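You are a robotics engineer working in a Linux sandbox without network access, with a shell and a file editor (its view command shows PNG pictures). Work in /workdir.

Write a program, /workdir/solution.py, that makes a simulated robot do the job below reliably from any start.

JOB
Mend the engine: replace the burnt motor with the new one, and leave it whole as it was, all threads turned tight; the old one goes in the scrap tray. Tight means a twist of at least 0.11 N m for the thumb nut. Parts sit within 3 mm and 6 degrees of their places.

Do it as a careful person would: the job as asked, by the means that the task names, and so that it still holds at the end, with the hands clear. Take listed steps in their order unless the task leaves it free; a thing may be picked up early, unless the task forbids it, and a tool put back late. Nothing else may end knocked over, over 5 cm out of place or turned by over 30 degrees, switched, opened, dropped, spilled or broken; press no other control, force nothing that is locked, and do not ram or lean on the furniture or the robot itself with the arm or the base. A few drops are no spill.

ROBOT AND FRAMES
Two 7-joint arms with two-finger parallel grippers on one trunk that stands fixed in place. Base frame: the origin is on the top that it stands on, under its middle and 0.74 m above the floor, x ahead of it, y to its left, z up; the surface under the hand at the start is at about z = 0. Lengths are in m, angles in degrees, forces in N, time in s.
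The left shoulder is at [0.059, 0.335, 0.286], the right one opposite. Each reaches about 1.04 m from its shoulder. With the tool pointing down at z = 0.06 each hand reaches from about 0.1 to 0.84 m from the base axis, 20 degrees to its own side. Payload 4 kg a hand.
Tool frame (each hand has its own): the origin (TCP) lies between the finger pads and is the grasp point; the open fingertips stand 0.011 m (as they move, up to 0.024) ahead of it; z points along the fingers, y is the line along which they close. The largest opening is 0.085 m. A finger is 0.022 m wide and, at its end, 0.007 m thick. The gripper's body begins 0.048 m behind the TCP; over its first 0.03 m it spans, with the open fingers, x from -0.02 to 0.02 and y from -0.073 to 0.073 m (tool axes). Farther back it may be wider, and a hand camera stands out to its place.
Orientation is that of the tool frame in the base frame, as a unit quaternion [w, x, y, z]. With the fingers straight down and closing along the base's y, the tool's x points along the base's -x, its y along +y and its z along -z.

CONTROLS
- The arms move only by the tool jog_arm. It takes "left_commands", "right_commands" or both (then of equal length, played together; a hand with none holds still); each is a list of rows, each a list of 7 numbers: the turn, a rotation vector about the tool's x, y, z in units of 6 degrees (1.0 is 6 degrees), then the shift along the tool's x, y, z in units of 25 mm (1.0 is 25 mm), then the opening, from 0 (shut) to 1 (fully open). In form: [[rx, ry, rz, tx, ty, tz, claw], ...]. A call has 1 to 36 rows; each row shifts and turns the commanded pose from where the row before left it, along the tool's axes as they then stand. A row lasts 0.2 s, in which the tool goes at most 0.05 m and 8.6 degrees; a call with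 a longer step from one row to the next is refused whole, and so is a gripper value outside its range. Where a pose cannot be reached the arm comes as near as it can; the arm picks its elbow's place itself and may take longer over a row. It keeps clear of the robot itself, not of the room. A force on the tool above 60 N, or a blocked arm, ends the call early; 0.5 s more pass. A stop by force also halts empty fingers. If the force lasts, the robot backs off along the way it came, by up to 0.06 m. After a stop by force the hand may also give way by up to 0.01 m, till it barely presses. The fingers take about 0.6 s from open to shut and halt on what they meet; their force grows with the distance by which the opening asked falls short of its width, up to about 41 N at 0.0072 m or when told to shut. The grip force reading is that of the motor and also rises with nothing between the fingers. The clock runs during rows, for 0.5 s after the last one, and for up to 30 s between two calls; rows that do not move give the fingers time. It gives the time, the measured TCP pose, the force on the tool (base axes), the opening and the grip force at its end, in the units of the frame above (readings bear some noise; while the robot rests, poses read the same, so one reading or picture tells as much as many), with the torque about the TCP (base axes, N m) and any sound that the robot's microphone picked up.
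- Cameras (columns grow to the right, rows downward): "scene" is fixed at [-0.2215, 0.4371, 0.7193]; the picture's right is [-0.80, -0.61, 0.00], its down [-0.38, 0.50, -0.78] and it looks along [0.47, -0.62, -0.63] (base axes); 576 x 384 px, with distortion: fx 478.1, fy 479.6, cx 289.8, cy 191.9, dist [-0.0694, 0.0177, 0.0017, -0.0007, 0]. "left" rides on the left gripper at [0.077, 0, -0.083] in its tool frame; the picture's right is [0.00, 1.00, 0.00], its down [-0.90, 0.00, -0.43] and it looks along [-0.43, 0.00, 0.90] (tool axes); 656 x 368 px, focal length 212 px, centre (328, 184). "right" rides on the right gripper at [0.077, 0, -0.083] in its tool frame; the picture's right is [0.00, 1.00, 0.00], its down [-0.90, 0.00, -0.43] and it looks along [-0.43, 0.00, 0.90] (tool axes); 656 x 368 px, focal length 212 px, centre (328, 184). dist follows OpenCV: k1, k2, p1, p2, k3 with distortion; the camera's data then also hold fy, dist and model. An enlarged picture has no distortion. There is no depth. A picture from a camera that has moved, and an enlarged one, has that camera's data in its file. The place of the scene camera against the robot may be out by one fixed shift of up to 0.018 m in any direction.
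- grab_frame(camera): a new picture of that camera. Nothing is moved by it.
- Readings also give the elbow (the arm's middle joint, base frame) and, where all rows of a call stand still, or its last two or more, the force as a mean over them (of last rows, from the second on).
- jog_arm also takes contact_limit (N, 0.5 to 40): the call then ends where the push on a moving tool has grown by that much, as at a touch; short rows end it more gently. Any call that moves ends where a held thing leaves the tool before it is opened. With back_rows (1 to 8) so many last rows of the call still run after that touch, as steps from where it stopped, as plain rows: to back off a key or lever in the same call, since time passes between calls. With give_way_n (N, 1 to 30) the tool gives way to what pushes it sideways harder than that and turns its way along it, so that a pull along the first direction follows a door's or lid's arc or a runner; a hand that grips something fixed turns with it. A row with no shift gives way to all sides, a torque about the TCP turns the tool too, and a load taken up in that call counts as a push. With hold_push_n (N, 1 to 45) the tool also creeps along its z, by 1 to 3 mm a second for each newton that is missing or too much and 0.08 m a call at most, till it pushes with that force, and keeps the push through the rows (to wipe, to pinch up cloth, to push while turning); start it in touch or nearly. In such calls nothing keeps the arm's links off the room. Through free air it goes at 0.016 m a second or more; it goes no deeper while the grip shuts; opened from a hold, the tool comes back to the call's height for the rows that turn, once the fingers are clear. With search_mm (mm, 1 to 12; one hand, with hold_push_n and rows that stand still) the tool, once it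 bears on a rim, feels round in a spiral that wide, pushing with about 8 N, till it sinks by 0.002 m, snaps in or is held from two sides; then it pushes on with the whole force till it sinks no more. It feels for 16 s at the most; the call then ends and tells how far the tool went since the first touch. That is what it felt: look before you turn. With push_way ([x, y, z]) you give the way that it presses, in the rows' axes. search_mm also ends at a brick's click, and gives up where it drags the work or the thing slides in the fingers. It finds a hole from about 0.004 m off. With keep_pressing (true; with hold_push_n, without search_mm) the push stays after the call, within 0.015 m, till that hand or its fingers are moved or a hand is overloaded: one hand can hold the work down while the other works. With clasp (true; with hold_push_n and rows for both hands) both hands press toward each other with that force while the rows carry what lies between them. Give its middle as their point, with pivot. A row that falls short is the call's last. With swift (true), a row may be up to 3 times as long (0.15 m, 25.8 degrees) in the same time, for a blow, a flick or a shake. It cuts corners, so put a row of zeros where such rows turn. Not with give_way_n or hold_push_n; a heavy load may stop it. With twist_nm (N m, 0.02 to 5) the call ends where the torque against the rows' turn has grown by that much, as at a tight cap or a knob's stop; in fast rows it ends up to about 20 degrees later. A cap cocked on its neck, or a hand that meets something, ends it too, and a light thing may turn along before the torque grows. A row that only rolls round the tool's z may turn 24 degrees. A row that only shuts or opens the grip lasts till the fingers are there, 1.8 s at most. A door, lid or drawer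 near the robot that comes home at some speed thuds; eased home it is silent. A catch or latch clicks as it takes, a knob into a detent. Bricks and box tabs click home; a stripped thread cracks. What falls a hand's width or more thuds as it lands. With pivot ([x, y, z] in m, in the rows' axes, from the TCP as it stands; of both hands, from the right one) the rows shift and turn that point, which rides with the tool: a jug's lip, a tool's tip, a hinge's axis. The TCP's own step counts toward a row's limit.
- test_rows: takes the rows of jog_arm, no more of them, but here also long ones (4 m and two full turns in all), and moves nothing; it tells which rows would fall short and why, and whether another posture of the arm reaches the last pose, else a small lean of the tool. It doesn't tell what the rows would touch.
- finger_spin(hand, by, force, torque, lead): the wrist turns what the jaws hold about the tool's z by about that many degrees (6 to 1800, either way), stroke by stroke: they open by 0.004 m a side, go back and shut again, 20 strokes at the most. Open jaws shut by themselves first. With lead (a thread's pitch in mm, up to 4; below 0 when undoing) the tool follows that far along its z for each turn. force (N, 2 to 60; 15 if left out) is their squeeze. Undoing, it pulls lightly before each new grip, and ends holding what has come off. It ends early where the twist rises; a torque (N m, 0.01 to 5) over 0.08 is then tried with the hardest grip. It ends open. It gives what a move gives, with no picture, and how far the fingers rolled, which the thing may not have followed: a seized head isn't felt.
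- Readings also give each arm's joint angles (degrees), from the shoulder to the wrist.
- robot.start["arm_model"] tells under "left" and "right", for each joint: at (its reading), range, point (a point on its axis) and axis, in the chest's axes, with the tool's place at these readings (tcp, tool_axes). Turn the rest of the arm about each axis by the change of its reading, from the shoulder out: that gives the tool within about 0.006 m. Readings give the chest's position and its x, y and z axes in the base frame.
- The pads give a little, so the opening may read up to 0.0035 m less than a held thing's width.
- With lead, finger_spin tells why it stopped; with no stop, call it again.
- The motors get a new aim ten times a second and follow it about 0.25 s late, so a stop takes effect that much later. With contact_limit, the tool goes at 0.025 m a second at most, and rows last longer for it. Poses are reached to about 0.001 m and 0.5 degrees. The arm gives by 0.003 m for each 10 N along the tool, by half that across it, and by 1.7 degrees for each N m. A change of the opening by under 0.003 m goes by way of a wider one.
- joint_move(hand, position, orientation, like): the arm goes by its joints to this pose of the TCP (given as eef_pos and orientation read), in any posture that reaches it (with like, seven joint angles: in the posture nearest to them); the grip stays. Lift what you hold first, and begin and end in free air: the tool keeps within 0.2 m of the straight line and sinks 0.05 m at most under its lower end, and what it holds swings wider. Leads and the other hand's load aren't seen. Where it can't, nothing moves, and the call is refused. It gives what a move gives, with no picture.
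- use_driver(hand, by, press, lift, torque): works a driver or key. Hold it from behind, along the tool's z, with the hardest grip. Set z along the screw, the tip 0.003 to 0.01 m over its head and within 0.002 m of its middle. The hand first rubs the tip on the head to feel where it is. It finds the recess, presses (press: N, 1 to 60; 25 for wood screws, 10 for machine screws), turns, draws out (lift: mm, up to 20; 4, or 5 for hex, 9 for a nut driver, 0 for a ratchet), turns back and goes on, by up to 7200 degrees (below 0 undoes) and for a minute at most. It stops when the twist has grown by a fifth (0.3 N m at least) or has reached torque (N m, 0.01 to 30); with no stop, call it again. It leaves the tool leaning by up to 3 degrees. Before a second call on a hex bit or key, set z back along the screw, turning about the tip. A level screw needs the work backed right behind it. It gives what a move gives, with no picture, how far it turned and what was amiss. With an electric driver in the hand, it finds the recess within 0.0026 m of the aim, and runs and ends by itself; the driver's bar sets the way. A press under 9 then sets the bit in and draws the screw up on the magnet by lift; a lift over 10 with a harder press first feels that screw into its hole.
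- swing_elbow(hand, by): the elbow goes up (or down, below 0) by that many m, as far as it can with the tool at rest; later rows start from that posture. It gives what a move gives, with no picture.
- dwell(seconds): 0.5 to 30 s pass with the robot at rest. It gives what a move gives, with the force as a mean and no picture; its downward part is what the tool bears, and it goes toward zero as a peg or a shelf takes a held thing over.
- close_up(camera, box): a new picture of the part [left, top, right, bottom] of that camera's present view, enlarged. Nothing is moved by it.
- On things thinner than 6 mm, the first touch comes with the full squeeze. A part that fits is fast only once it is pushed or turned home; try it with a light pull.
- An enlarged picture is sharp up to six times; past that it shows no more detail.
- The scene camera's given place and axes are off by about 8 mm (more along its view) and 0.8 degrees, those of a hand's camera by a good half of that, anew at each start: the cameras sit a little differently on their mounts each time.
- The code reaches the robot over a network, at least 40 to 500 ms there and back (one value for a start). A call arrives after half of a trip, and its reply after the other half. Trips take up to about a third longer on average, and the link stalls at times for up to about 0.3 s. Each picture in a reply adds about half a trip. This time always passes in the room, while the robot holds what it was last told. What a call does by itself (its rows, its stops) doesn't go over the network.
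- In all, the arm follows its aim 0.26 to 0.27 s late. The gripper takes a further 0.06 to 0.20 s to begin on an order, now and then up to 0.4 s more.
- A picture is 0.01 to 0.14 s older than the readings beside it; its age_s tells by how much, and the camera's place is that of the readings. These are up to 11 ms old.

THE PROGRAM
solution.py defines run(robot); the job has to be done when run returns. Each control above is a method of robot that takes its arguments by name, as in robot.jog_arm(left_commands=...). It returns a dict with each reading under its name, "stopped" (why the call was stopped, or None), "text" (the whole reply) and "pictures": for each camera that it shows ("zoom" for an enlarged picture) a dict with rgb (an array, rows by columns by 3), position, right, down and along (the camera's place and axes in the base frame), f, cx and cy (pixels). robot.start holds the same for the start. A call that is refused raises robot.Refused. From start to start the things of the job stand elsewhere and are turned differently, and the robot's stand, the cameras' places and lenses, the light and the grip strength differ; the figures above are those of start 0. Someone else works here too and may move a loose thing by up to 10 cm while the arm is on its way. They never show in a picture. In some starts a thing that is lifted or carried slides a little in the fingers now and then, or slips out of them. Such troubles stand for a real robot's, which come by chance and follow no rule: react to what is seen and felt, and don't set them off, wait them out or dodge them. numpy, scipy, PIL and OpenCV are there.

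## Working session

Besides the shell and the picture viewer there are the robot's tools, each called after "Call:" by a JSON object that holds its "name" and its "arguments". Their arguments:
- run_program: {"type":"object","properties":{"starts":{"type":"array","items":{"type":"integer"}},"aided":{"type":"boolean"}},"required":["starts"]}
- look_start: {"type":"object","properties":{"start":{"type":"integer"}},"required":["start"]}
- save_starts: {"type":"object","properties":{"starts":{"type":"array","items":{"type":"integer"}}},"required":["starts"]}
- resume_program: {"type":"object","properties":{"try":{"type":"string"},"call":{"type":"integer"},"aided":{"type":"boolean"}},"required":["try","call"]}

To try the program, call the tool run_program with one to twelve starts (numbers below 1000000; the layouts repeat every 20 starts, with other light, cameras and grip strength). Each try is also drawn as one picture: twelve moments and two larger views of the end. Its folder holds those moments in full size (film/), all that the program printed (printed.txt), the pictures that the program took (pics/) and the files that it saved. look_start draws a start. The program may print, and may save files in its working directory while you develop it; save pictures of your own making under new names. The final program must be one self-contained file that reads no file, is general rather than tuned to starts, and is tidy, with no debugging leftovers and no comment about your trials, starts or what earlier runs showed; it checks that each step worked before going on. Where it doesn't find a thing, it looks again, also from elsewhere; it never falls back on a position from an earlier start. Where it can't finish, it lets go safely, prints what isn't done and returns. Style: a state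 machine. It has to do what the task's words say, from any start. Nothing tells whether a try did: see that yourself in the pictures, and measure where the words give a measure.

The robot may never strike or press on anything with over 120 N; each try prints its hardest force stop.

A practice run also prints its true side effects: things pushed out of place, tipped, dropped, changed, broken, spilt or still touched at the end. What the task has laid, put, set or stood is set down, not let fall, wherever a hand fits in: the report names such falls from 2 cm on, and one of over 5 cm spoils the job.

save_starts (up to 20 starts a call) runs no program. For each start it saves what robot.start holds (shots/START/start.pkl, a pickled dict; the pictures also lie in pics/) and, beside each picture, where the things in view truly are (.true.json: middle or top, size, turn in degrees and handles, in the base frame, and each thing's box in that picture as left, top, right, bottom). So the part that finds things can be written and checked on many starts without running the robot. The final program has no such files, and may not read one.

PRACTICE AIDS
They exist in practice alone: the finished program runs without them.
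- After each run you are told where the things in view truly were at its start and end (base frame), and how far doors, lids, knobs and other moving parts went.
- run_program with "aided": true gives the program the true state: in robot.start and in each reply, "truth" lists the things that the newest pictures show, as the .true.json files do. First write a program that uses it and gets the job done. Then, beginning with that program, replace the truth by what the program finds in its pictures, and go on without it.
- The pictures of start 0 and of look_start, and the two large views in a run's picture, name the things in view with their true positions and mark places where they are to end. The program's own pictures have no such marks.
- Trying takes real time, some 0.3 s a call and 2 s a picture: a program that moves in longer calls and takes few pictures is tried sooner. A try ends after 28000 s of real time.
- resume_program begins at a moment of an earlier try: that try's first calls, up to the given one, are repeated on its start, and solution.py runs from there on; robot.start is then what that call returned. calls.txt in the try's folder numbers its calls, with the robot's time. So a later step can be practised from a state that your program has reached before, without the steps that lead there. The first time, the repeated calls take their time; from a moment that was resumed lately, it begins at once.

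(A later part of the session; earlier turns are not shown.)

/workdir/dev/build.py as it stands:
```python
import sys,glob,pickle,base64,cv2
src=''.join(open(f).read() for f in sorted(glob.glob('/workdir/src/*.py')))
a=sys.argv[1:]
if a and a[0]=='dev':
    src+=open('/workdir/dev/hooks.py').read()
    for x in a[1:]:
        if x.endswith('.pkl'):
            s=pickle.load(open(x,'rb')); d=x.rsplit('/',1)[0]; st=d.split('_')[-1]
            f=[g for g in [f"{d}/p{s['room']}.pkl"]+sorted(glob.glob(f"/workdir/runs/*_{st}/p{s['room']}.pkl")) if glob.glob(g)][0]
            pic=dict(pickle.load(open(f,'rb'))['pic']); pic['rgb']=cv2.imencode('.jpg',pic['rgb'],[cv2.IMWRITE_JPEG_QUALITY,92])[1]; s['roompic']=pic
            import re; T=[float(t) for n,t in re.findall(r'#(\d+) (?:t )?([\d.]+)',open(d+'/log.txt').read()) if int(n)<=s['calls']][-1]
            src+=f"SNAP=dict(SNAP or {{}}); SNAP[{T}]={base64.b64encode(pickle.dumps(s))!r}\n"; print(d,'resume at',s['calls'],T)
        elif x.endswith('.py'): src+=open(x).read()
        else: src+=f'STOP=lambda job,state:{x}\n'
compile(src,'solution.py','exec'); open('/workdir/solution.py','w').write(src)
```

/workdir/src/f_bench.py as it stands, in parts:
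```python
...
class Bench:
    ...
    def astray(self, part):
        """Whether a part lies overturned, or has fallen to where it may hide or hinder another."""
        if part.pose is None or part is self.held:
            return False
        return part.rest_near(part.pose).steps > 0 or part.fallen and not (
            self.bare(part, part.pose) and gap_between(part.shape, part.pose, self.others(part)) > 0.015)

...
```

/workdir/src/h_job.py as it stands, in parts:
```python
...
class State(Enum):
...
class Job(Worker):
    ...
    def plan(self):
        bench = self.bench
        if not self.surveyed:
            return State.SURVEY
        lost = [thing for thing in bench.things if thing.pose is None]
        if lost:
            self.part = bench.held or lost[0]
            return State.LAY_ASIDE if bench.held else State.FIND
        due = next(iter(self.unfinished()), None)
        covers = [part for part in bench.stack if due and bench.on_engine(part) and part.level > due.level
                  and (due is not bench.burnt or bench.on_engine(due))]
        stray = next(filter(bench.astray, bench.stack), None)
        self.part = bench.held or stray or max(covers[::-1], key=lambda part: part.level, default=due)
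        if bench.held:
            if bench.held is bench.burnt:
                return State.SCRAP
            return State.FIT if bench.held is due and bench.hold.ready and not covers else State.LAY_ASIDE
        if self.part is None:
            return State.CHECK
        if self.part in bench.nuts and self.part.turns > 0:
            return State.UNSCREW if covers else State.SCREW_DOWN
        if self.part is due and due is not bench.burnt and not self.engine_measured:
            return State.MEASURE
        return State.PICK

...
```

```bash
cd /workdir; for s in 2 3 5 9 10 11 13 16 18; do echo "== $s: $(grep -E '^FIND|DROP|no way to take|no place to set' runs/015_start$s/log.txt | sed 's/!! STAGED //; s/ near.*//; s/ t [0-9.]*//; s/!! //; s/: there is//' | uniq | head -22 | tr '\n' '|' | cut -c1-520)"; done
```

```text
== 2: DROP body|FIND body #144|DROP ballast block|FIND ballast block #203|DROP burnt motor|FIND new motor #297|PICK, new motor no way to take hold of it|FIND new motor #321|PICK, new motor no way to take hold of it|FIND new motor #336|PICK, new motor no way to take hold of it|FIND new motor #350|PICK, new motor no way to take hold of it|FIND new motor #365|PICK, new motor no way to take hold of it|FIND new motor #380|PICK, new motor no way to take hold of it|FIND new motor #395|PICK, new motor no way to take hold of it|F
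== 3: DROP front nut|DROP rear nut|FIND rear nut #119|DROP body|FIND body #142|FIND body #160|FIND circuit board #178|FIND circuit board #200|FIND circuit board #222|FIND circuit board #248|FIND circuit board #250|FIND circuit board #252|FIND circuit board #254|FIND circuit board #256|
== 5: DROP front nut|FIND front nut #64|DROP body|FIND body #144|FIND circuit board #190|FIND circuit board #230|FIND circuit board #254|FIND circuit board #256|FIND circuit board #258|FIND circuit board #260|FIND circuit board #262|FIND circuit board #264|
== 9: DROP body|FIND body #132|DROP ballast block|FIND ballast block #176|DROP ballast block|DROP burnt motor|FIND burnt motor #240|LAY_ASIDE, burnt motor no place to set it down|there is no place to set it down|
== 10: DROP rear nut|FIND rear nut #115|DROP ballast block|FIND ballast block #239|DROP ballast block|FIND ballast block #265|DROP clamp|FIND clamp #291|DROP burnt motor|FIND burnt motor #318|FIND burnt motor #336|FIND burnt motor #361|FIND new motor #395|FIND new motor #427|FIND new motor #459|FIND ballast block #586|FIND ballast block #606|FIND ballast block #625|FIND ballast block #644|FIND ballast block #663|FIND ballast block #682|
== 11: DROP front nut|FIND front nut #68|DROP circuit board|FIND new motor #238|DROP new motor|FIND new motor #299|DROP new motor|FIND new motor #335|DROP circuit board|FIND circuit board #458|PICK, circuit board no way to take hold of it|FIND circuit board #481|PICK, circuit board no way to take hold of it|FIND circuit board #496|PICK, circuit board no way to take hold of it|FIND circuit board #512|PICK, circuit board no way to take hold of it|FIND circuit board #526|PICK, circuit board no way to take hold of it|FIND cir
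== 13: DROP rear nut|DROP body|FIND body #139|DROP ballast block|FIND ballast block #185|DROP burnt motor|FIND burnt motor #254|DROP burnt motor|FIND burnt motor #305|FIND new motor #357|DROP new motor|FIND new motor #398|DROP new motor|LAY_ASIDE, body no place to set it down|there is no place to set it down|
== 16: DROP circuit board|FIND new motor #222|DROP clamp|FIND clamp #346|DROP circuit board|FIND circuit board #434|DROP rear nut|FIND rear nut #524|DROP rear nut|FIND rear nut #554|LAY_ASIDE, rear nut no place to set it down|there is no place to set it down|
== 18: DROP circuit board|FIND circuit board #164|FIND new motor #236|DROP new motor|FIND new motor #269|DROP new motor|FIND new motor #311|DROP clamp|FIND clamp #398|DROP clamp|FIND clamp #428|DROP ballast block|FIND ballast block #487|DROP ballast block|FIND ballast block #520|FIND circuit board #576|FIND circuit board #600|PICK, circuit board no way to take hold of it|FIND circuit board #622|PICK, circuit board no way to take hold of it|FIND circuit board #636|PICK, circuit board no way to take hold of it|
```

```bash
cd /workdir; sed -i 's/bench.held or lost\[0\]/bench.held or lost[-1]/' src/h_job.py; cat > dev/tidy.txt <<'E'
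state is State.PLAN and not job.bench.held and not job.bench.burnt.fallen and all(p.pose is not None and not job.bench.astray(p) for p in job.bench.stack[1:])
E
python3 dev/build.py dev "$(cat dev/tidy.txt)" runs/015_start13/s139.pkl runs/015_start5/s144.pkl runs/015_start10/s265.pkl runs/015_start9/s240.pkl runs/015_start11/s458.pkl runs/015_start16/s554.pkl runs/015_start18/s600.pkl; ls -la solution.py
```

```text
runs/015_start13 resume at 139 313.1
runs/015_start5 resume at 144 316.8
runs/015_start10 resume at 265 426.0
runs/015_start9 resume at 240 438.1
runs/015_start11 resume at 458 710.1
runs/015_start16 resume at 554 856.5
runs/015_start18 resume at 600 973.2
-rw-r--r-- 1 agent agent 388486 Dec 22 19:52 solution.py
```

Call:
{"name": "resume_program", "arguments": {"try": "015_start13", "call": 139, "aided": true}}

```text
start 13: the program ran to its end; ended at 762 s after 273 calls; force stops 5, the hardest at 70 N; side effects: none; picture: runs/016_start13/film.png
truly, at the start (base frame, m): new motor middle [0.267, 0.09, 0.019], turned 154.0 degrees; engine body middle [0.18, 0.052, 0.085], turned -90.0 degrees; thumb nut middle [0.18, 0.067, 0.114], turned -90.0 degrees; thumb nut middle [0.18, -0.029, 0.114], turned -90.0 degrees; scrap tray inside top [0.18, -0.13, 0.013], turned -90.0 degrees; engine leaflet middle [0.463, 0.074, 0.133], turned -74.0 degrees; scrap tray middle [0.18, -0.13, 0.019], turned -90.0 degrees
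truly, at the end (base frame, m): new motor middle [0.268, 0.09, 0.019], turned 155.0 degrees; motor clamp middle [0.179, 0.019, 0.066], turned -89.0 degrees; ballast block middle [0.179, 0.019, 0.08], turned -88.0 degrees; circuit board middle [0.179, 0.019, 0.092], turned -88.0 degrees; engine body middle [0.451, 0.55, 0.102], turned 73.0 degrees; thumb nut middle [0.417, 0.38, 0.008], turned 108.0 degrees; thumb nut middle [0.468, 0.379, 0.008], turned 113.0 degrees; burnt motor middle [0.18, 0.02, 0.056], turned -88.0 degrees; scrap tray inside top [0.18, -0.13, 0.013], turned -90.0 degrees; blue plug middle [0.426, -0.509, 0.007], turned -90.0 degrees; blue plug middle [0.426, -0.455, 0.007], turned -90.0 degrees; purple plug middle [0.426, -0.561, 0.007], turned -90.0 degrees; blue lead middle [0.301, -0.482, 0.003]; purple plug middle [0.426, -0.615, 0.007], turned -90.0 degrees; purple lead middle [0.301, -0.588, 0.003]; green plug middle [0.426, -0.667, 0.007], turned -90.0 degrees
truly, parts that move: door lever turns from 0 (shut) to 40 (open) degrees: -0 at the start, -0 to -0 on the way, -0 at the end
```

Call:
{"name": "resume_program", "arguments": {"try": "015_start5", "call": 144, "aided": true}}

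```text
start 5: the program ran to its end; ended at 495 s after 86 calls; force stops 0; side effects: none; picture: runs/017_start5/film.png
truly, at the start (base frame, m): new motor middle [0.192, 0.224, 0.022], turned -173.0 degrees; engine body middle [0.18, 0.002, 0.085], turned -90.0 degrees; thumb nut middle [0.18, 0.017, 0.114], turned -90.0 degrees; thumb nut middle [0.18, -0.079, 0.114], turned -90.0 degrees; scrap tray inside top [0.18, -0.18, 0.013], turned -90.0 degrees; engine leaflet middle [0.449, -0.035, 0.133], turned -84.0 degrees; scrap tray middle [0.18, -0.18, 0.019], turned -90.0 degrees; engine chassis middle [0.18, 0.0, 0.062], turned -90.0 degrees; service board middle [0.18, 0.0, 0.011], turned -90.0 degrees
truly, at the end (base frame, m): new motor middle [0.192, 0.224, 0.022], turned -173.0 degrees; motor clamp middle [0.18, -0.03, 0.066], turned -90.0 degrees; ballast block middle [0.18, -0.03, 0.08], turned -90.0 degrees; circuit board middle [0.18, -0.03, 0.092], turned -90.0 degrees; engine body middle [0.613, 0.425, 0.042], turned -90.0 degrees; thumb nut middle [0.419, 0.326, 0.008], turned -65.0 degrees; thumb nut middle [0.485, 0.331, 0.008], turned 130.0 degrees; burnt motor middle [0.18, -0.029, 0.056], turned -90.0 degrees; scrap tray inside top [0.18, -0.18, 0.013], turned -90.0 degrees; blue plug middle [0.426, -0.505, 0.007], turned -90.0 degrees; blue plug middle [0.426, -0.559, 0.007], turned -90.0 degrees; blue lead middle [0.301, -0.532, 0.003]; purple plug middle [0.426, -0.611, 0.007], turned -90.0 degrees; purple lead middle [0.301, -0.638, 0.003]; purple plug middle [0.426, -0.665, 0.007], turned -90.0 degrees; green plug middle [0.426, -0.717, 0.007], turned -90.0 degrees
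```

Call:
{"name": "resume_program", "arguments": {"try": "015_start10", "call": 265, "aided": true}}

```text
start 10: the program ran to its end; ended at 605 s after 105 calls; force stops 0; side effects: none; picture: runs/018_start10/film.png
truly, at the start (base frame, m): new motor middle [0.303, 0.145, 0.013], turned 76.0 degrees; engine body middle [0.18, 0.052, 0.085], turned -90.0 degrees; thumb nut middle [0.18, 0.067, 0.114], turned -90.0 degrees; thumb nut middle [0.18, -0.029, 0.114], turned -90.0 degrees; scrap tray inside top [0.18, -0.13, 0.013], turned -90.0 degrees; engine leaflet middle [0.448, 0.033, 0.133], turned -87.0 degrees; scrap tray middle [0.18, -0.13, 0.019], turned -90.0 degrees; engine chassis middle [0.18, 0.05, 0.062], turned -90.0 degrees; service board middle [0.18, 0.05, 0.011], turned -90.0 degrees
truly, at the end (base frame, m): new motor middle [0.303, 0.145, 0.013], turned 76.0 degrees; motor clamp middle [0.179, 0.02, 0.067], turned -91.0 degrees; ballast block middle [0.463, 0.48, 0.006], turned -90.0 degrees; circuit board middle [0.519, 0.478, 0.006], turned -90.0 degrees; engine body middle [0.615, 0.476, 0.042], turned -90.0 degrees; thumb nut middle [0.378, 0.387, 0.011], turned 177.0 degrees; thumb nut middle [0.418, 0.38, 0.008], turned -38.0 degrees; burnt motor middle [0.18, 0.02, 0.056], turned -90.0 degrees; scrap tray inside top [0.18, -0.13, 0.013], turned -90.0 degrees; engine leaflet middle [0.452, 0.034, 0.133], turned -88.0 degrees; blue plug middle [0.426, -0.509, 0.007], turned -90.0 degrees; blue plug middle [0.426, -0.455, 0.007], turned -90.0 degrees; purple plug middle [0.426, -0.561, 0.007], turned -90.0 degrees; blue lead middle [0.301, -0.482, 0.003]; purple plug middle [0.426, -0.615, 0.007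], turned -90.0 degrees; purple lead middle [0.301, -0.588, 0.003]
```

```bash
cd /workdir; ls runs | tail -4; grep -v "^    #\|RECOVER" runs/016_start13/log.txt | cut -c1-190 | head -48; grep "stopped" runs/016_start13/log.txt | grep -v contact_limit | cut -c1-260 | head
```

```text
015_start9
016_start13
017_start5
018_start10
FIND body #140 t 313.1
  FIT locate body pics [144] n 797760 marks [0.69, 0.69, 0.63, 0.59] [313.8 315.4  27.8] yaw -99.8 tilt 89.5 | ERR [-0.2  0.4  2.8] true yaw -99.0 tilt 88 cpu 12.8
  FIT locate body pics [149, 153] n 35040 marks [0.64, 0.64, 0.62, 0.62] [313.4 314.2  26.9] yaw 80.7 tilt 89.3 | ERR [-0.6 -0.8  1.9] true yaw -99.0 tilt 88 cpu 2.1
FIND new motor #153 t 336.9
  FIT locate new motor pics [157] n 884160 marks [0.33, 0.31, 0.29, 0.2] [273.9  84.9  12. ] yaw 162.2 tilt 90.0 | ERR [ 5.9 -5.1 -7. ] true yaw 155.0 tilt 17 cpu 14.6
  FIT locate new motor pics [162, 166] n 14016 marks [0.65, 0.64, 0.48, 0.47] [267.6  89.8  19.1] yaw 154.8 tilt 17.1 | ERR [-0.4 -0.2  0.1] true yaw 155.0 tilt 17 cpu 1.8
PICK body #166 t 365.9
  FIT confirm body pics [170] n 328 marks [0.25, 0.18, 0.17] [313.5 316.1  27.5] yaw 78.9 tilt 89.9 | ERR [-0.5  1.1  2.5] true yaw -99.0 tilt 88 cpu 0.2
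!! PICK, body: it is not where it was
FIND body #172 t 378.7
  FIT locate body pics [176] n 905280 marks [0.68, 0.61, 0.61, 0.6] [293.  319.9  27.9] yaw -98.7 tilt 90.0 | ERR [-21.    4.9   2.9] true yaw -99.0 tilt 88 cpu 13.9
  FIT locate body pics [180, 184] n 35040 marks [0.67, 0.67, 0.67, 0.62] [293.2 318.7  24.8] yaw -99.4 tilt 91.3 | ERR [-20.8   3.7  -0.2] true yaw -99.0 tilt 88 cpu 2.4
PICK body #184 t 399.9
  FIT confirm body pics [191] n 328 marks [0.73, 0.73, 0.73] [292.9 317.8  25.4] yaw -99.7 tilt 91.4 | ERR [-21.1   2.8   0.4] true yaw -99.0 tilt 88 cpu 0.2
  HOLD 0.063 False [-28.1  31.4  31.5] [-40.  -68.9  57.9]
LAY_ASIDE body #194 t 425.4
  FIT check_hold body pics [198] n 1 marks [0.67] [611.7 474.8 137.8] yaw -90.9 tilt 90.4 | ERR [ -0.3 -21.2   0.8] true yaw -97.0 tilt 90 cpu 0.1
  FIT check_hold body pics [198] n 1431 marks [0.29, 0.26, 0.14] [611.4 475.1 108.8] yaw -0.2 tilt 90.1 | ERR [ -0.6 -20.9 -28.2] true yaw -97.0 tilt 90 cpu 0.2
  HELD body stayed True ready False | was [611.7 475.  137.7] yaw -72.3 tilt 90.3 | ERR [ -0.3 -21.    0.7] true yaw -97.0 tilt 90 | now  ERR [ -0.3 -21.2   0.8]
  FIT confirm body pics [203] n 328 marks [0.64, 0.64, 0.64] [614.1 467.7 102.3] yaw -114.3 tilt 91.0 | ERR [  0.1 -22.3   0.3] true yaw -91.0 tilt 89 cpu 0.2
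PICK body #203 t 441.4
  FIT confirm body pics [207] n 328 marks [0.28, 0.0, 0.0] [613.1 469.4 102.3] yaw -107.2 tilt 90.9 | ERR [ -0.9 -20.6   0.3] true yaw -91.0 tilt 89 cpu 0.2
!! PICK, body: it is not where it was
FIND body #209 t 452.6
  FIT locate body pics [213] n 969000 marks [0.48, 0.47, 0.45, 0.38] [613.3 476.6 103. ] yaw 123.8 tilt 89.7 | ERR [ -0.7 -13.4   1. ] true yaw -91.0 tilt 89 cpu 14.0
  FIT locate body pics [217, 221] n 43800 marks [0.29, 0.23, 0.22, 0.17] [613.6 469.6 102.4] yaw -98.5 tilt 91.4 | ERR [ 90.6 -22.4  -0.6] true yaw -54.0 tilt 88 cpu 2.3
!! FIND, body: the hand did not get there (stopped in row 2 (left hand): the force on the tool passed its limit at 62 N (the readings are from after the stop); the commanded pose is now the 
FIND body #226 t 485.7
  FIT locate body pics [230] n 1058400 marks [0.68, 0.68, 0.43, 0.34] [542.4 504.3 102.8] yaw 3.3 tilt 90.7 | ERR [21.4  5.3  0.8] true yaw 15.0 tilt 89 cpu 14.9
  FIT locate body pics [235, 240] n 43800 marks [0.2, 0.18, 0.18, 0.14] [543.1 489.   27.4] yaw -91.9 tilt 95.2 | ERR [101.1 -15.  -75.6] true yaw -177.0 tilt 90 cpu 2.4
!! FIND, body: the hand did not get there (stopped in row 3 (left hand): the force on the tool passed its limit at 60 N (the readings are from after the stop); the commanded pose is now the 
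FIND body #245 t 516.5
  FIT locate body pics [249] n 1102200 marks [0.73, 0.73, 0.73, 0.22] [468.4 507.9 102.9] yaw 3.3 tilt 90.1 | ERR [22.4  5.9  0.9] true yaw 14.0 tilt 89 cpu 16.5
  FIT locate body pics [253, 258] n 43800 marks [0.22, 0.22, 0.22, 0.18] [468.1 491.2  26.9] yaw -91.6 tilt 95.6 | ERR [100.1 -22.8 -76.1] true yaw -149.0 tilt 90 cpu 2.3
!! FIND, body: the hand did not get there (stopped in row 3 (left hand): the force on the tool passed its limit at 60 N (the readings are from after the stop); the commanded pose is now the 
FIND body #263 t 552.7
  FIT locate body pics [267] n 282600 marks [0.5, 0.35, 0.33, 0.33] [351.9 524.8  28. ] yaw 121.8 tilt 90.1 | ERR [ -3.1   7.8 -74. ] true yaw 12.0 tilt 89 cpu 4.6
!! FIND, body: the hand did not get there (stopped in row 5 (left hand): the force on the tool passed its limit at 70 N (the readings are from after the stop); the commanded pose is now the 
FIND body #272 t 569.3
  FIT locate body pics [276] n 31200 marks [0.11, 0.08, 0.07, 0.06] [385.2 519.5 103. ] yaw -56.0 tilt 90.0 | ERR [ 53.2 -19.5   1. ] true yaw 13.0 tilt 89 cpu 1.2
  FIT locate body pics [280] n 173400 marks [0.23, 0.19, 0.17, 0.16] [358.  525.3  28. ] yaw 79.7 tilt 90.0 | ERR [ 26.  -13.7 -74. ] true yaw 13.0 tilt 89 cpu 3.1
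  FIT locate body pics [284, 288] n 43800 marks [0.24, 0.23, 0.21, 0.12] [344.1 530.3  24.2] yaw 5.1 tilt 102.9 | ERR [ 17.1 -22.7 -80.8] true yaw 87.0 tilt 88 cpu 2.5
  FIT locate body pics [292, 296] n 43800 marks [0.18, 0.17, 0.17, 0.17] [347.1 524.6  28.3] yaw 71.3 tilt 88.6 | ERR [-12.9 -11.4 -76.7] true yaw 32.0 tilt 84 cpu 2.6
  FIT locate body pics [300, 304] n 43800 marks [0.12, 0.12, 0.12, 0.11] [358.  515.1  42.2] yaw 50.9 tilt 2.5 | ERR [-12.  -23.9 -59.8] true yaw 45.0 tilt 89 cpu 2.7
  FIT locate body pics [308] n 96600 marks [0.18, 0.15, 0.09, 0.09] [269.6  70.7  51.3] yaw -95.2 tilt 0.0 | ERR [-100.4 -468.3  -50.7] true yaw 45.0 tilt 89 cpu 2.1
  FIT locate body pics [312] n 70800 marks [0.24, 0.23, 0.15, 0.14] [255.8 106.   61.6] yaw 96.0 tilt 90.0 | ERR [-114.2 -433.   -40.4] true yaw 45.0 tilt 89 cpu 1.7
  FIT locate body pics [316, 320] n 43800 marks [0.3, 0.18, 0.18, 0.16] [248.1 102.8  72.7] yaw -90.3 tilt 95.0 | ERR [-121.9 -436.2  -29.3] true yaw 45.0 tilt 89 cpu 2.7
  FIT locate body pics [324, 328] n 43800 marks [0.26, 0.26, 0.17, 0.16] [241.4  87.1  40.2] yaw -88.4 tilt 98.3 | ERR [-128.6 -451.9  -61.8] true yaw 45.0 tilt 89 cpu 2.6
    #224 481.0 l 2r w85  at [574.9 469.9 207.2] [-269.8    1.6    0.7] f[0.2, -1.3, 10.0] tz-0.03 o80.7 q[-31, 39, -30, 75, 21, 72, -91] stopped in row 2 (left hand): the force on the tool passed its limit at 62 N (the readings are from after the stop); the co
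!! FIND, body: the hand did not get there (stopped in row 2 (left hand): the force on the tool passed its limit at 62 N (the readings are from after the stop); the commanded pose is now the measured one)
    #243 512.0 l 3r w85  at [509.  476.7 197.4] [-269.8    1.4    0.1] f[-0.7, -0.6, 9.8] tz0.05 o77.2 q[-37, 31, -30, 90, 19, 63, -89] stopped in row 3 (left hand): the force on the tool passed its limit at 60 N (the readings are from after the stop); the com
!! FIND, body: the hand did not get there (stopped in row 3 (left hand): the force on the tool passed its limit at 60 N (the readings are from after the stop); the commanded pose is now the measured one)
    #261 544.1 l 3r w85  at [399.9 512.1 190.2] [-269.7    0.3    0.6] f[-1.2, -2.4, 8.8] tz-0.02 o76.0 q[-51, 22, -30, 107, 14, 56, -76] stopped in row 3 (left hand): the force on the tool passed its limit at 60 N (the readings are from after the stop); the c
!! FIND, body: the hand did not get there (stopped in row 3 (left hand): the force on the tool passed its limit at 60 N (the readings are from after the stop); the commanded pose is now the measured one)
    #270 565.9 l 5r w85  at [414.6 509.9 171. ] [-89.8   1.7   3.2] f[0.3, -0.5, 0.7] tz0.02 o85.1 q[-68, 43, -72, 104, 46, 71, 71] stopped in row 5 (left hand): the force on the tool passed its limit at 70 N (the readings are from after the stop); the command
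!! FIND, body: the hand did not get there (stopped in row 5 (left hand): the force on the tool passed its limit at 70 N (the readings are from after the stop); the commanded pose is now the measured one)
    #349 658.2 l 2r w85  at [429.1 539.9 188.9] [-89.2   1.9  -3.5] f[-0.1, 1.9, 10.2] tz0.01 o75.6 q[-71, 35, -64, 103, 38, 61, 83] stopped in row 2 (left hand): the force on the tool passed its limit at 66 N (the readings are from after the stop); the comman
!! FIND, body: the hand did not get there (stopped in row 2 (left hand): the force on the tool passed its limit at 66 N (the readings are from after the stop); the commanded pose is now the measured one)
```

```bash
cd /workdir; for r in 017_start5 018_start10; do echo == $r; grep -v "^    #\|RECOVER\|check_hold" runs/$r/log.txt | cut -c1-170 | head -32; done
```

```text
== 017_start5
FIND body #145 t 316.8
  FIT locate body pics [149] n 996000 marks [0.54, 0.54, 0.5, 0.5] [216.7  20.8  49.1] yaw 103.1 tilt 90.0 | ERR [ 36.7  -3.2 -70.9] true yaw -89.0 tilt 22 cpu 14.7
  FIT locate body pics [149] n 68471 marks [0.82, 0.82, 0.82, 0.64] [179.3  23.3 119.4] yaw -88.3 tilt 21.4 | ERR [-0.7 -0.7 -0.6] true yaw -89.0 tilt 22 cpu 1.3
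  FIT locate body pics [153, 157] n 35040 marks [0.39, 0.39, 0.36, 0.33] [169.3  26.7 117.1] yaw -84.6 tilt 92.1 | ERR [-10.7   2.7  -2.9] true yaw -89.0 tilt 22 cpu 2.1
  FIT locate body pics [153, 157] n 68471 marks [0.79, 0.79, 0.79, 0.79] [179.6  23.5 119.9] yaw -88.7 tilt 21.1 | ERR [-0.4 -0.5 -0.1] true yaw -89.0 tilt 22 cpu 2.6
FIND new motor #157 t 339.0
  FIT locate new motor pics [162] n 539520 marks [0.49, 0.47, 0.38, 0.3] [190.9 223.5  22. ] yaw -173.0 tilt 0.0 | ERR [-1.1 -0.5  0. ] true yaw -173.0 tilt 0 cpu 8.8
  FIT locate new motor pics [162] n 26 marks [0.0, 0.0] [179.6 -30.1 131. ] yaw -89.9 tilt 0.0 | ERR [ -12.4 -254.1  109. ] true yaw -173.0 tilt 0 cpu 0.0
  FIT locate new motor pics [166, 170] n 14016 marks [0.54, 0.54, 0.47, 0.46] [191.6 223.7  22.7] yaw -173.4 tilt 3.5 | ERR [-0.4 -0.3  0.7] true yaw -173.0 tilt 0 cpu 1.
PICK body #170 t 368.9
  FIT confirm body pics [174] n 328 marks [0.87, 0.8, 0.8] [179.9  24.1 119.7] yaw -88.9 tilt 21.3 | ERR [-0.1  0.1 -0.3] true yaw -89.0 tilt 22 cpu 0.2
  HOLD 0.042 True [-30.9   0.   60.2] [ 0.  0. -0.]
LAY_ASIDE body #177 t 384.6
  HELD body stayed False ready True | was [615.2 422.6  75.4] yaw -90.3 tilt 0.2 | ERR [0.2 0.6 0.4] true yaw -90.0 tilt 5 | now  ERR [-0.  -0.1 -0. ] tr
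LAY_ASIDE body #181 t 390.4
  HELD body stayed True ready True | was [612.5 425.1  76.6] yaw -89.8 tilt 0.3 | ERR [-1.5 -0.9 -0.4] true yaw -90.0 tilt 0 | now  ERR [-0.8 -0.3 -0.5] tr
  FIT confirm body pics [190] n 328 marks [0.85, 0.85, 0.42] [612.7 424.2  42.4] yaw -90.2 tilt 0.2 | ERR [-0.3 -0.8  0.4] true yaw -90.0 tilt 0 cpu 0.2
PICK front nut #190 t 402.0
  FIT confirm front nut pics [194] n 110 marks [0.81, 0.81, 0.34] [305.6  24.1   8.2] yaw -24.3 tilt 179.9 | ERR [-0.4  0.1  0.2] true yaw 12.0 tilt 180 cpu 0.2
  HOLD 0.022 False [  3.5  -6.  -10.4] [-60.  125.6  72.5]
LAY_ASIDE front nut #199 t 423.4
  HELD front nut stayed True ready False | was [497.6 331.5  48.8] yaw 41.0 tilt 110.0 | ERR [ 0.6 -0.5 -1.2] true yaw 68.0 tilt 110 | now  ERR [-0.   0.3 -0.5] tr
  FIT confirm front nut pics [208] n 110 marks [0.62, 0.62, 0.62] [500.1 321.9  10.8] yaw 29.3 tilt 89.9 | ERR [ 0.1 -0.1 -0.2] true yaw 29.0 tilt 90 cpu 0.2
PICK front nut #208 t 451.2
  FIT confirm front nut pics [213] n 110 marks [0.68, 0.68, 0.68] [500.  321.8  10.8] yaw 29.1 tilt 89.9 | ERR [-0.  -0.2 -0.2] true yaw 29.0 tilt 90 cpu 0.2
  HOLD 0.022 False [  7.9 -13.7  25.4] [120.   43.3  25. ]
LAY_ASIDE front nut #217 t 475.3
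  HELD front nut stayed False ready False | was [483.6 329.8  44.1] yaw -179.8 tilt 0.2 | ERR [ 0.6 -0.2  0.1] true yaw 130.0 tilt 0 | now  ERR [ 0.5 -0.8 -3.8] tr
LAY_ASIDE front nut #221 t 481.9
  HELD front nut stayed True ready False | was [483.  329.6  42.6] yaw -180.0 tilt 0.0 | ERR [ 0.  -0.4 -4.4] true yaw 130.0 tilt 1 | now  ERR [ 0.  -0.4 -4.3] tr
  FIT confirm front nut pics [230] n 110 marks [0.82, 0.82, 0.82] [484.1 330.6   8. ] yaw -179.9 tilt 0.1 | ERR [-0.9 -0.4 -0. ] true yaw 130.0 tilt 0 cpu 0.2
END 494.4
== 018_start10
FIND ballast block #266 t 426.0
  FIT locate ballast block pics [270] n 971720 marks [0.86, 0.86, 0.51, 0.5] [232.5  29.   14.7] yaw 98.4 tilt 0.1 | ERR [-0.5 -0.  -7.3] true yaw -82.0 tilt 163 cpu 13.3
  FIT locate ballast block pics [270] n 42135 marks [0.26, 0.22, 0.14, 0.14] [191.1  48.5 119.3] yaw -93.4 tilt 21.6 | ERR [-41.9  19.5  97.3] true yaw -82.0 tilt 163 cpu
  FIT locate ballast block pics [274, 278] n 12410 marks [0.82, 0.82, 0.41, 0.41] [233.3  28.8  22.7] yaw -81.4 tilt 16.2 | ERR [ 0.3 -0.2  0.7] true yaw -82.0 tilt 163 c
  FIT locate ballast block pics [274, 278] n 42135 marks [0.24, 0.21, 0.21, 0.18] [180.6  18.9 105.3] yaw -90.2 tilt 2.9 | ERR [-52.4 -10.1  83.3] true yaw -82.0 tilt 163
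FIND new motor #278 t 446.5
  FIT locate new motor pics [282] n 662208 marks [0.59, 0.56, 0.52, 0.48] [302.5 144.9  12. ] yaw 77.0 tilt 90.0 | ERR [-0.5 -0.1 -1. ] true yaw 76.0 tilt 0 cpu 9.9
  FIT locate new motor pics [282] n 26 marks [0.0, 0.0] [180.3  19.9  56. ] yaw -89.9 tilt 0.0 | ERR [-122.7 -125.1   43. ] true yaw 76.0 tilt 0 cpu 0.0
  FIT locate new motor pics [286, 290] n 14016 marks [0.6, 0.6, 0.49, 0.41] [302.8 144.6  14. ] yaw 75.8 tilt 2.2 | ERR [-0.2 -0.4  1. ] true yaw 76.0 tilt 0 cpu 1.5
PICK ballast block #290 t 470.2
  FIT confirm ballast block pics [294] n 328 marks [0.88, 0.88, 0.44] [233.7  28.8  22.7] yaw -81.4 tilt 16.3 | ERR [ 0.7 -0.2  0.7] true yaw -82.0 tilt 163 cpu 0.2
  HOLD 0.034 False [41.7  0.  26.8] [ 0.  0. -0.]
LAY_ASIDE ballast block #299 t 491.6
  HELD ballast block stayed True ready False | was [460.6 480.1  40.3] yaw -89.8 tilt 0.3 | ERR [-0.4  0.1  1.3] true yaw -90.0 tilt 179 | now  ERR [-0.2  0.7 -0.1] tr
  FIT confirm ballast block pics [308] n 328 marks [0.82, 0.82, 0.82] [462.7 479.7   6.1] yaw -90.1 tilt 0.1 | ERR [-0.3 -0.3  0.1] true yaw -90.0 tilt 180 cpu 0.2
PICK rear nut #308 t 506.5
  FIT confirm rear nut pics [312] n 110 marks [0.78, 0.78, 0.78] [301.4  73.8   8.4] yaw -11.2 tilt 179.9 | ERR [ 0.4 -0.2  0.4] true yaw 78.0 tilt 180 cpu 0.2
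  HOLD 0.022 False [  0.  -11.5  -8.9] [-90. 130.   0.]
LAY_ASIDE rear nut #315 t 521.5
  HELD rear nut stayed True ready False | was [390.2 379.4  47.2] yaw -179.9 tilt 95.3 | ERR [0.2 0.4 0.2] true yaw -95.0 tilt 96 | now  ERR [0.2 0.4 0.2] true 
  FIT confirm rear nut pics [324] n 110 marks [0.73, 0.33, 0.19] [381.3 381.2  10.8] yaw -179.8 tilt 89.9 | ERR [ 0.3  0.2 -0.2] true yaw 180.0 tilt 90 cpu 0.2
PICK rear nut #324 t 543.5
  FIT confirm rear nut pics [328] n 110 marks [0.58, 0.58, 0.22] [381.1 380.8  10.9] yaw 179.8 tilt 89.9 | ERR [ 0.1 -0.2 -0.1] true yaw 180.0 tilt 90 cpu 0.2
!! PICK, rear nut: it has slipped out of the fingers
  HOLD 0.022 False [  0.  -16.1  24.3] [-90.  50.   0.]
FIND rear nut #338 t 564.7
  FIT locate rear nut pics [342] n 68760 marks [0.83, 0.83, 0.83, 0.83] [461.6 383.1  23.9] yaw -155.9 tilt 0.0 | ERR [-6.4  4.1 15.9] true yaw -103.0 tilt 0 cpu 0.8
  FIT locate rear nut pics [347, 351] n 6570 marks [0.82, 0.79, 0.79, 0.79] [468.8 378.9   8.7] yaw -155.5 tilt 2.0 | ERR [ 0.8 -0.1  0.7] true yaw -103.0 tilt 0 cpu 0.8
PICK rear nut #351 t 573.1
  FIT confirm rear nut pics [356] n 110 marks [0.81, 0.81, 0.81] [468.5 378.8   8.3] yaw -155.2 tilt 0.1 | ERR [ 0.5 -0.2  0.3] true yaw -103.0 tilt 0 cpu 0.2
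  HOLD 0.022 True [-0.1  0.  25.6] [ 0.  0. -0.]
LAY_ASIDE rear nut #361 t 592.5
```

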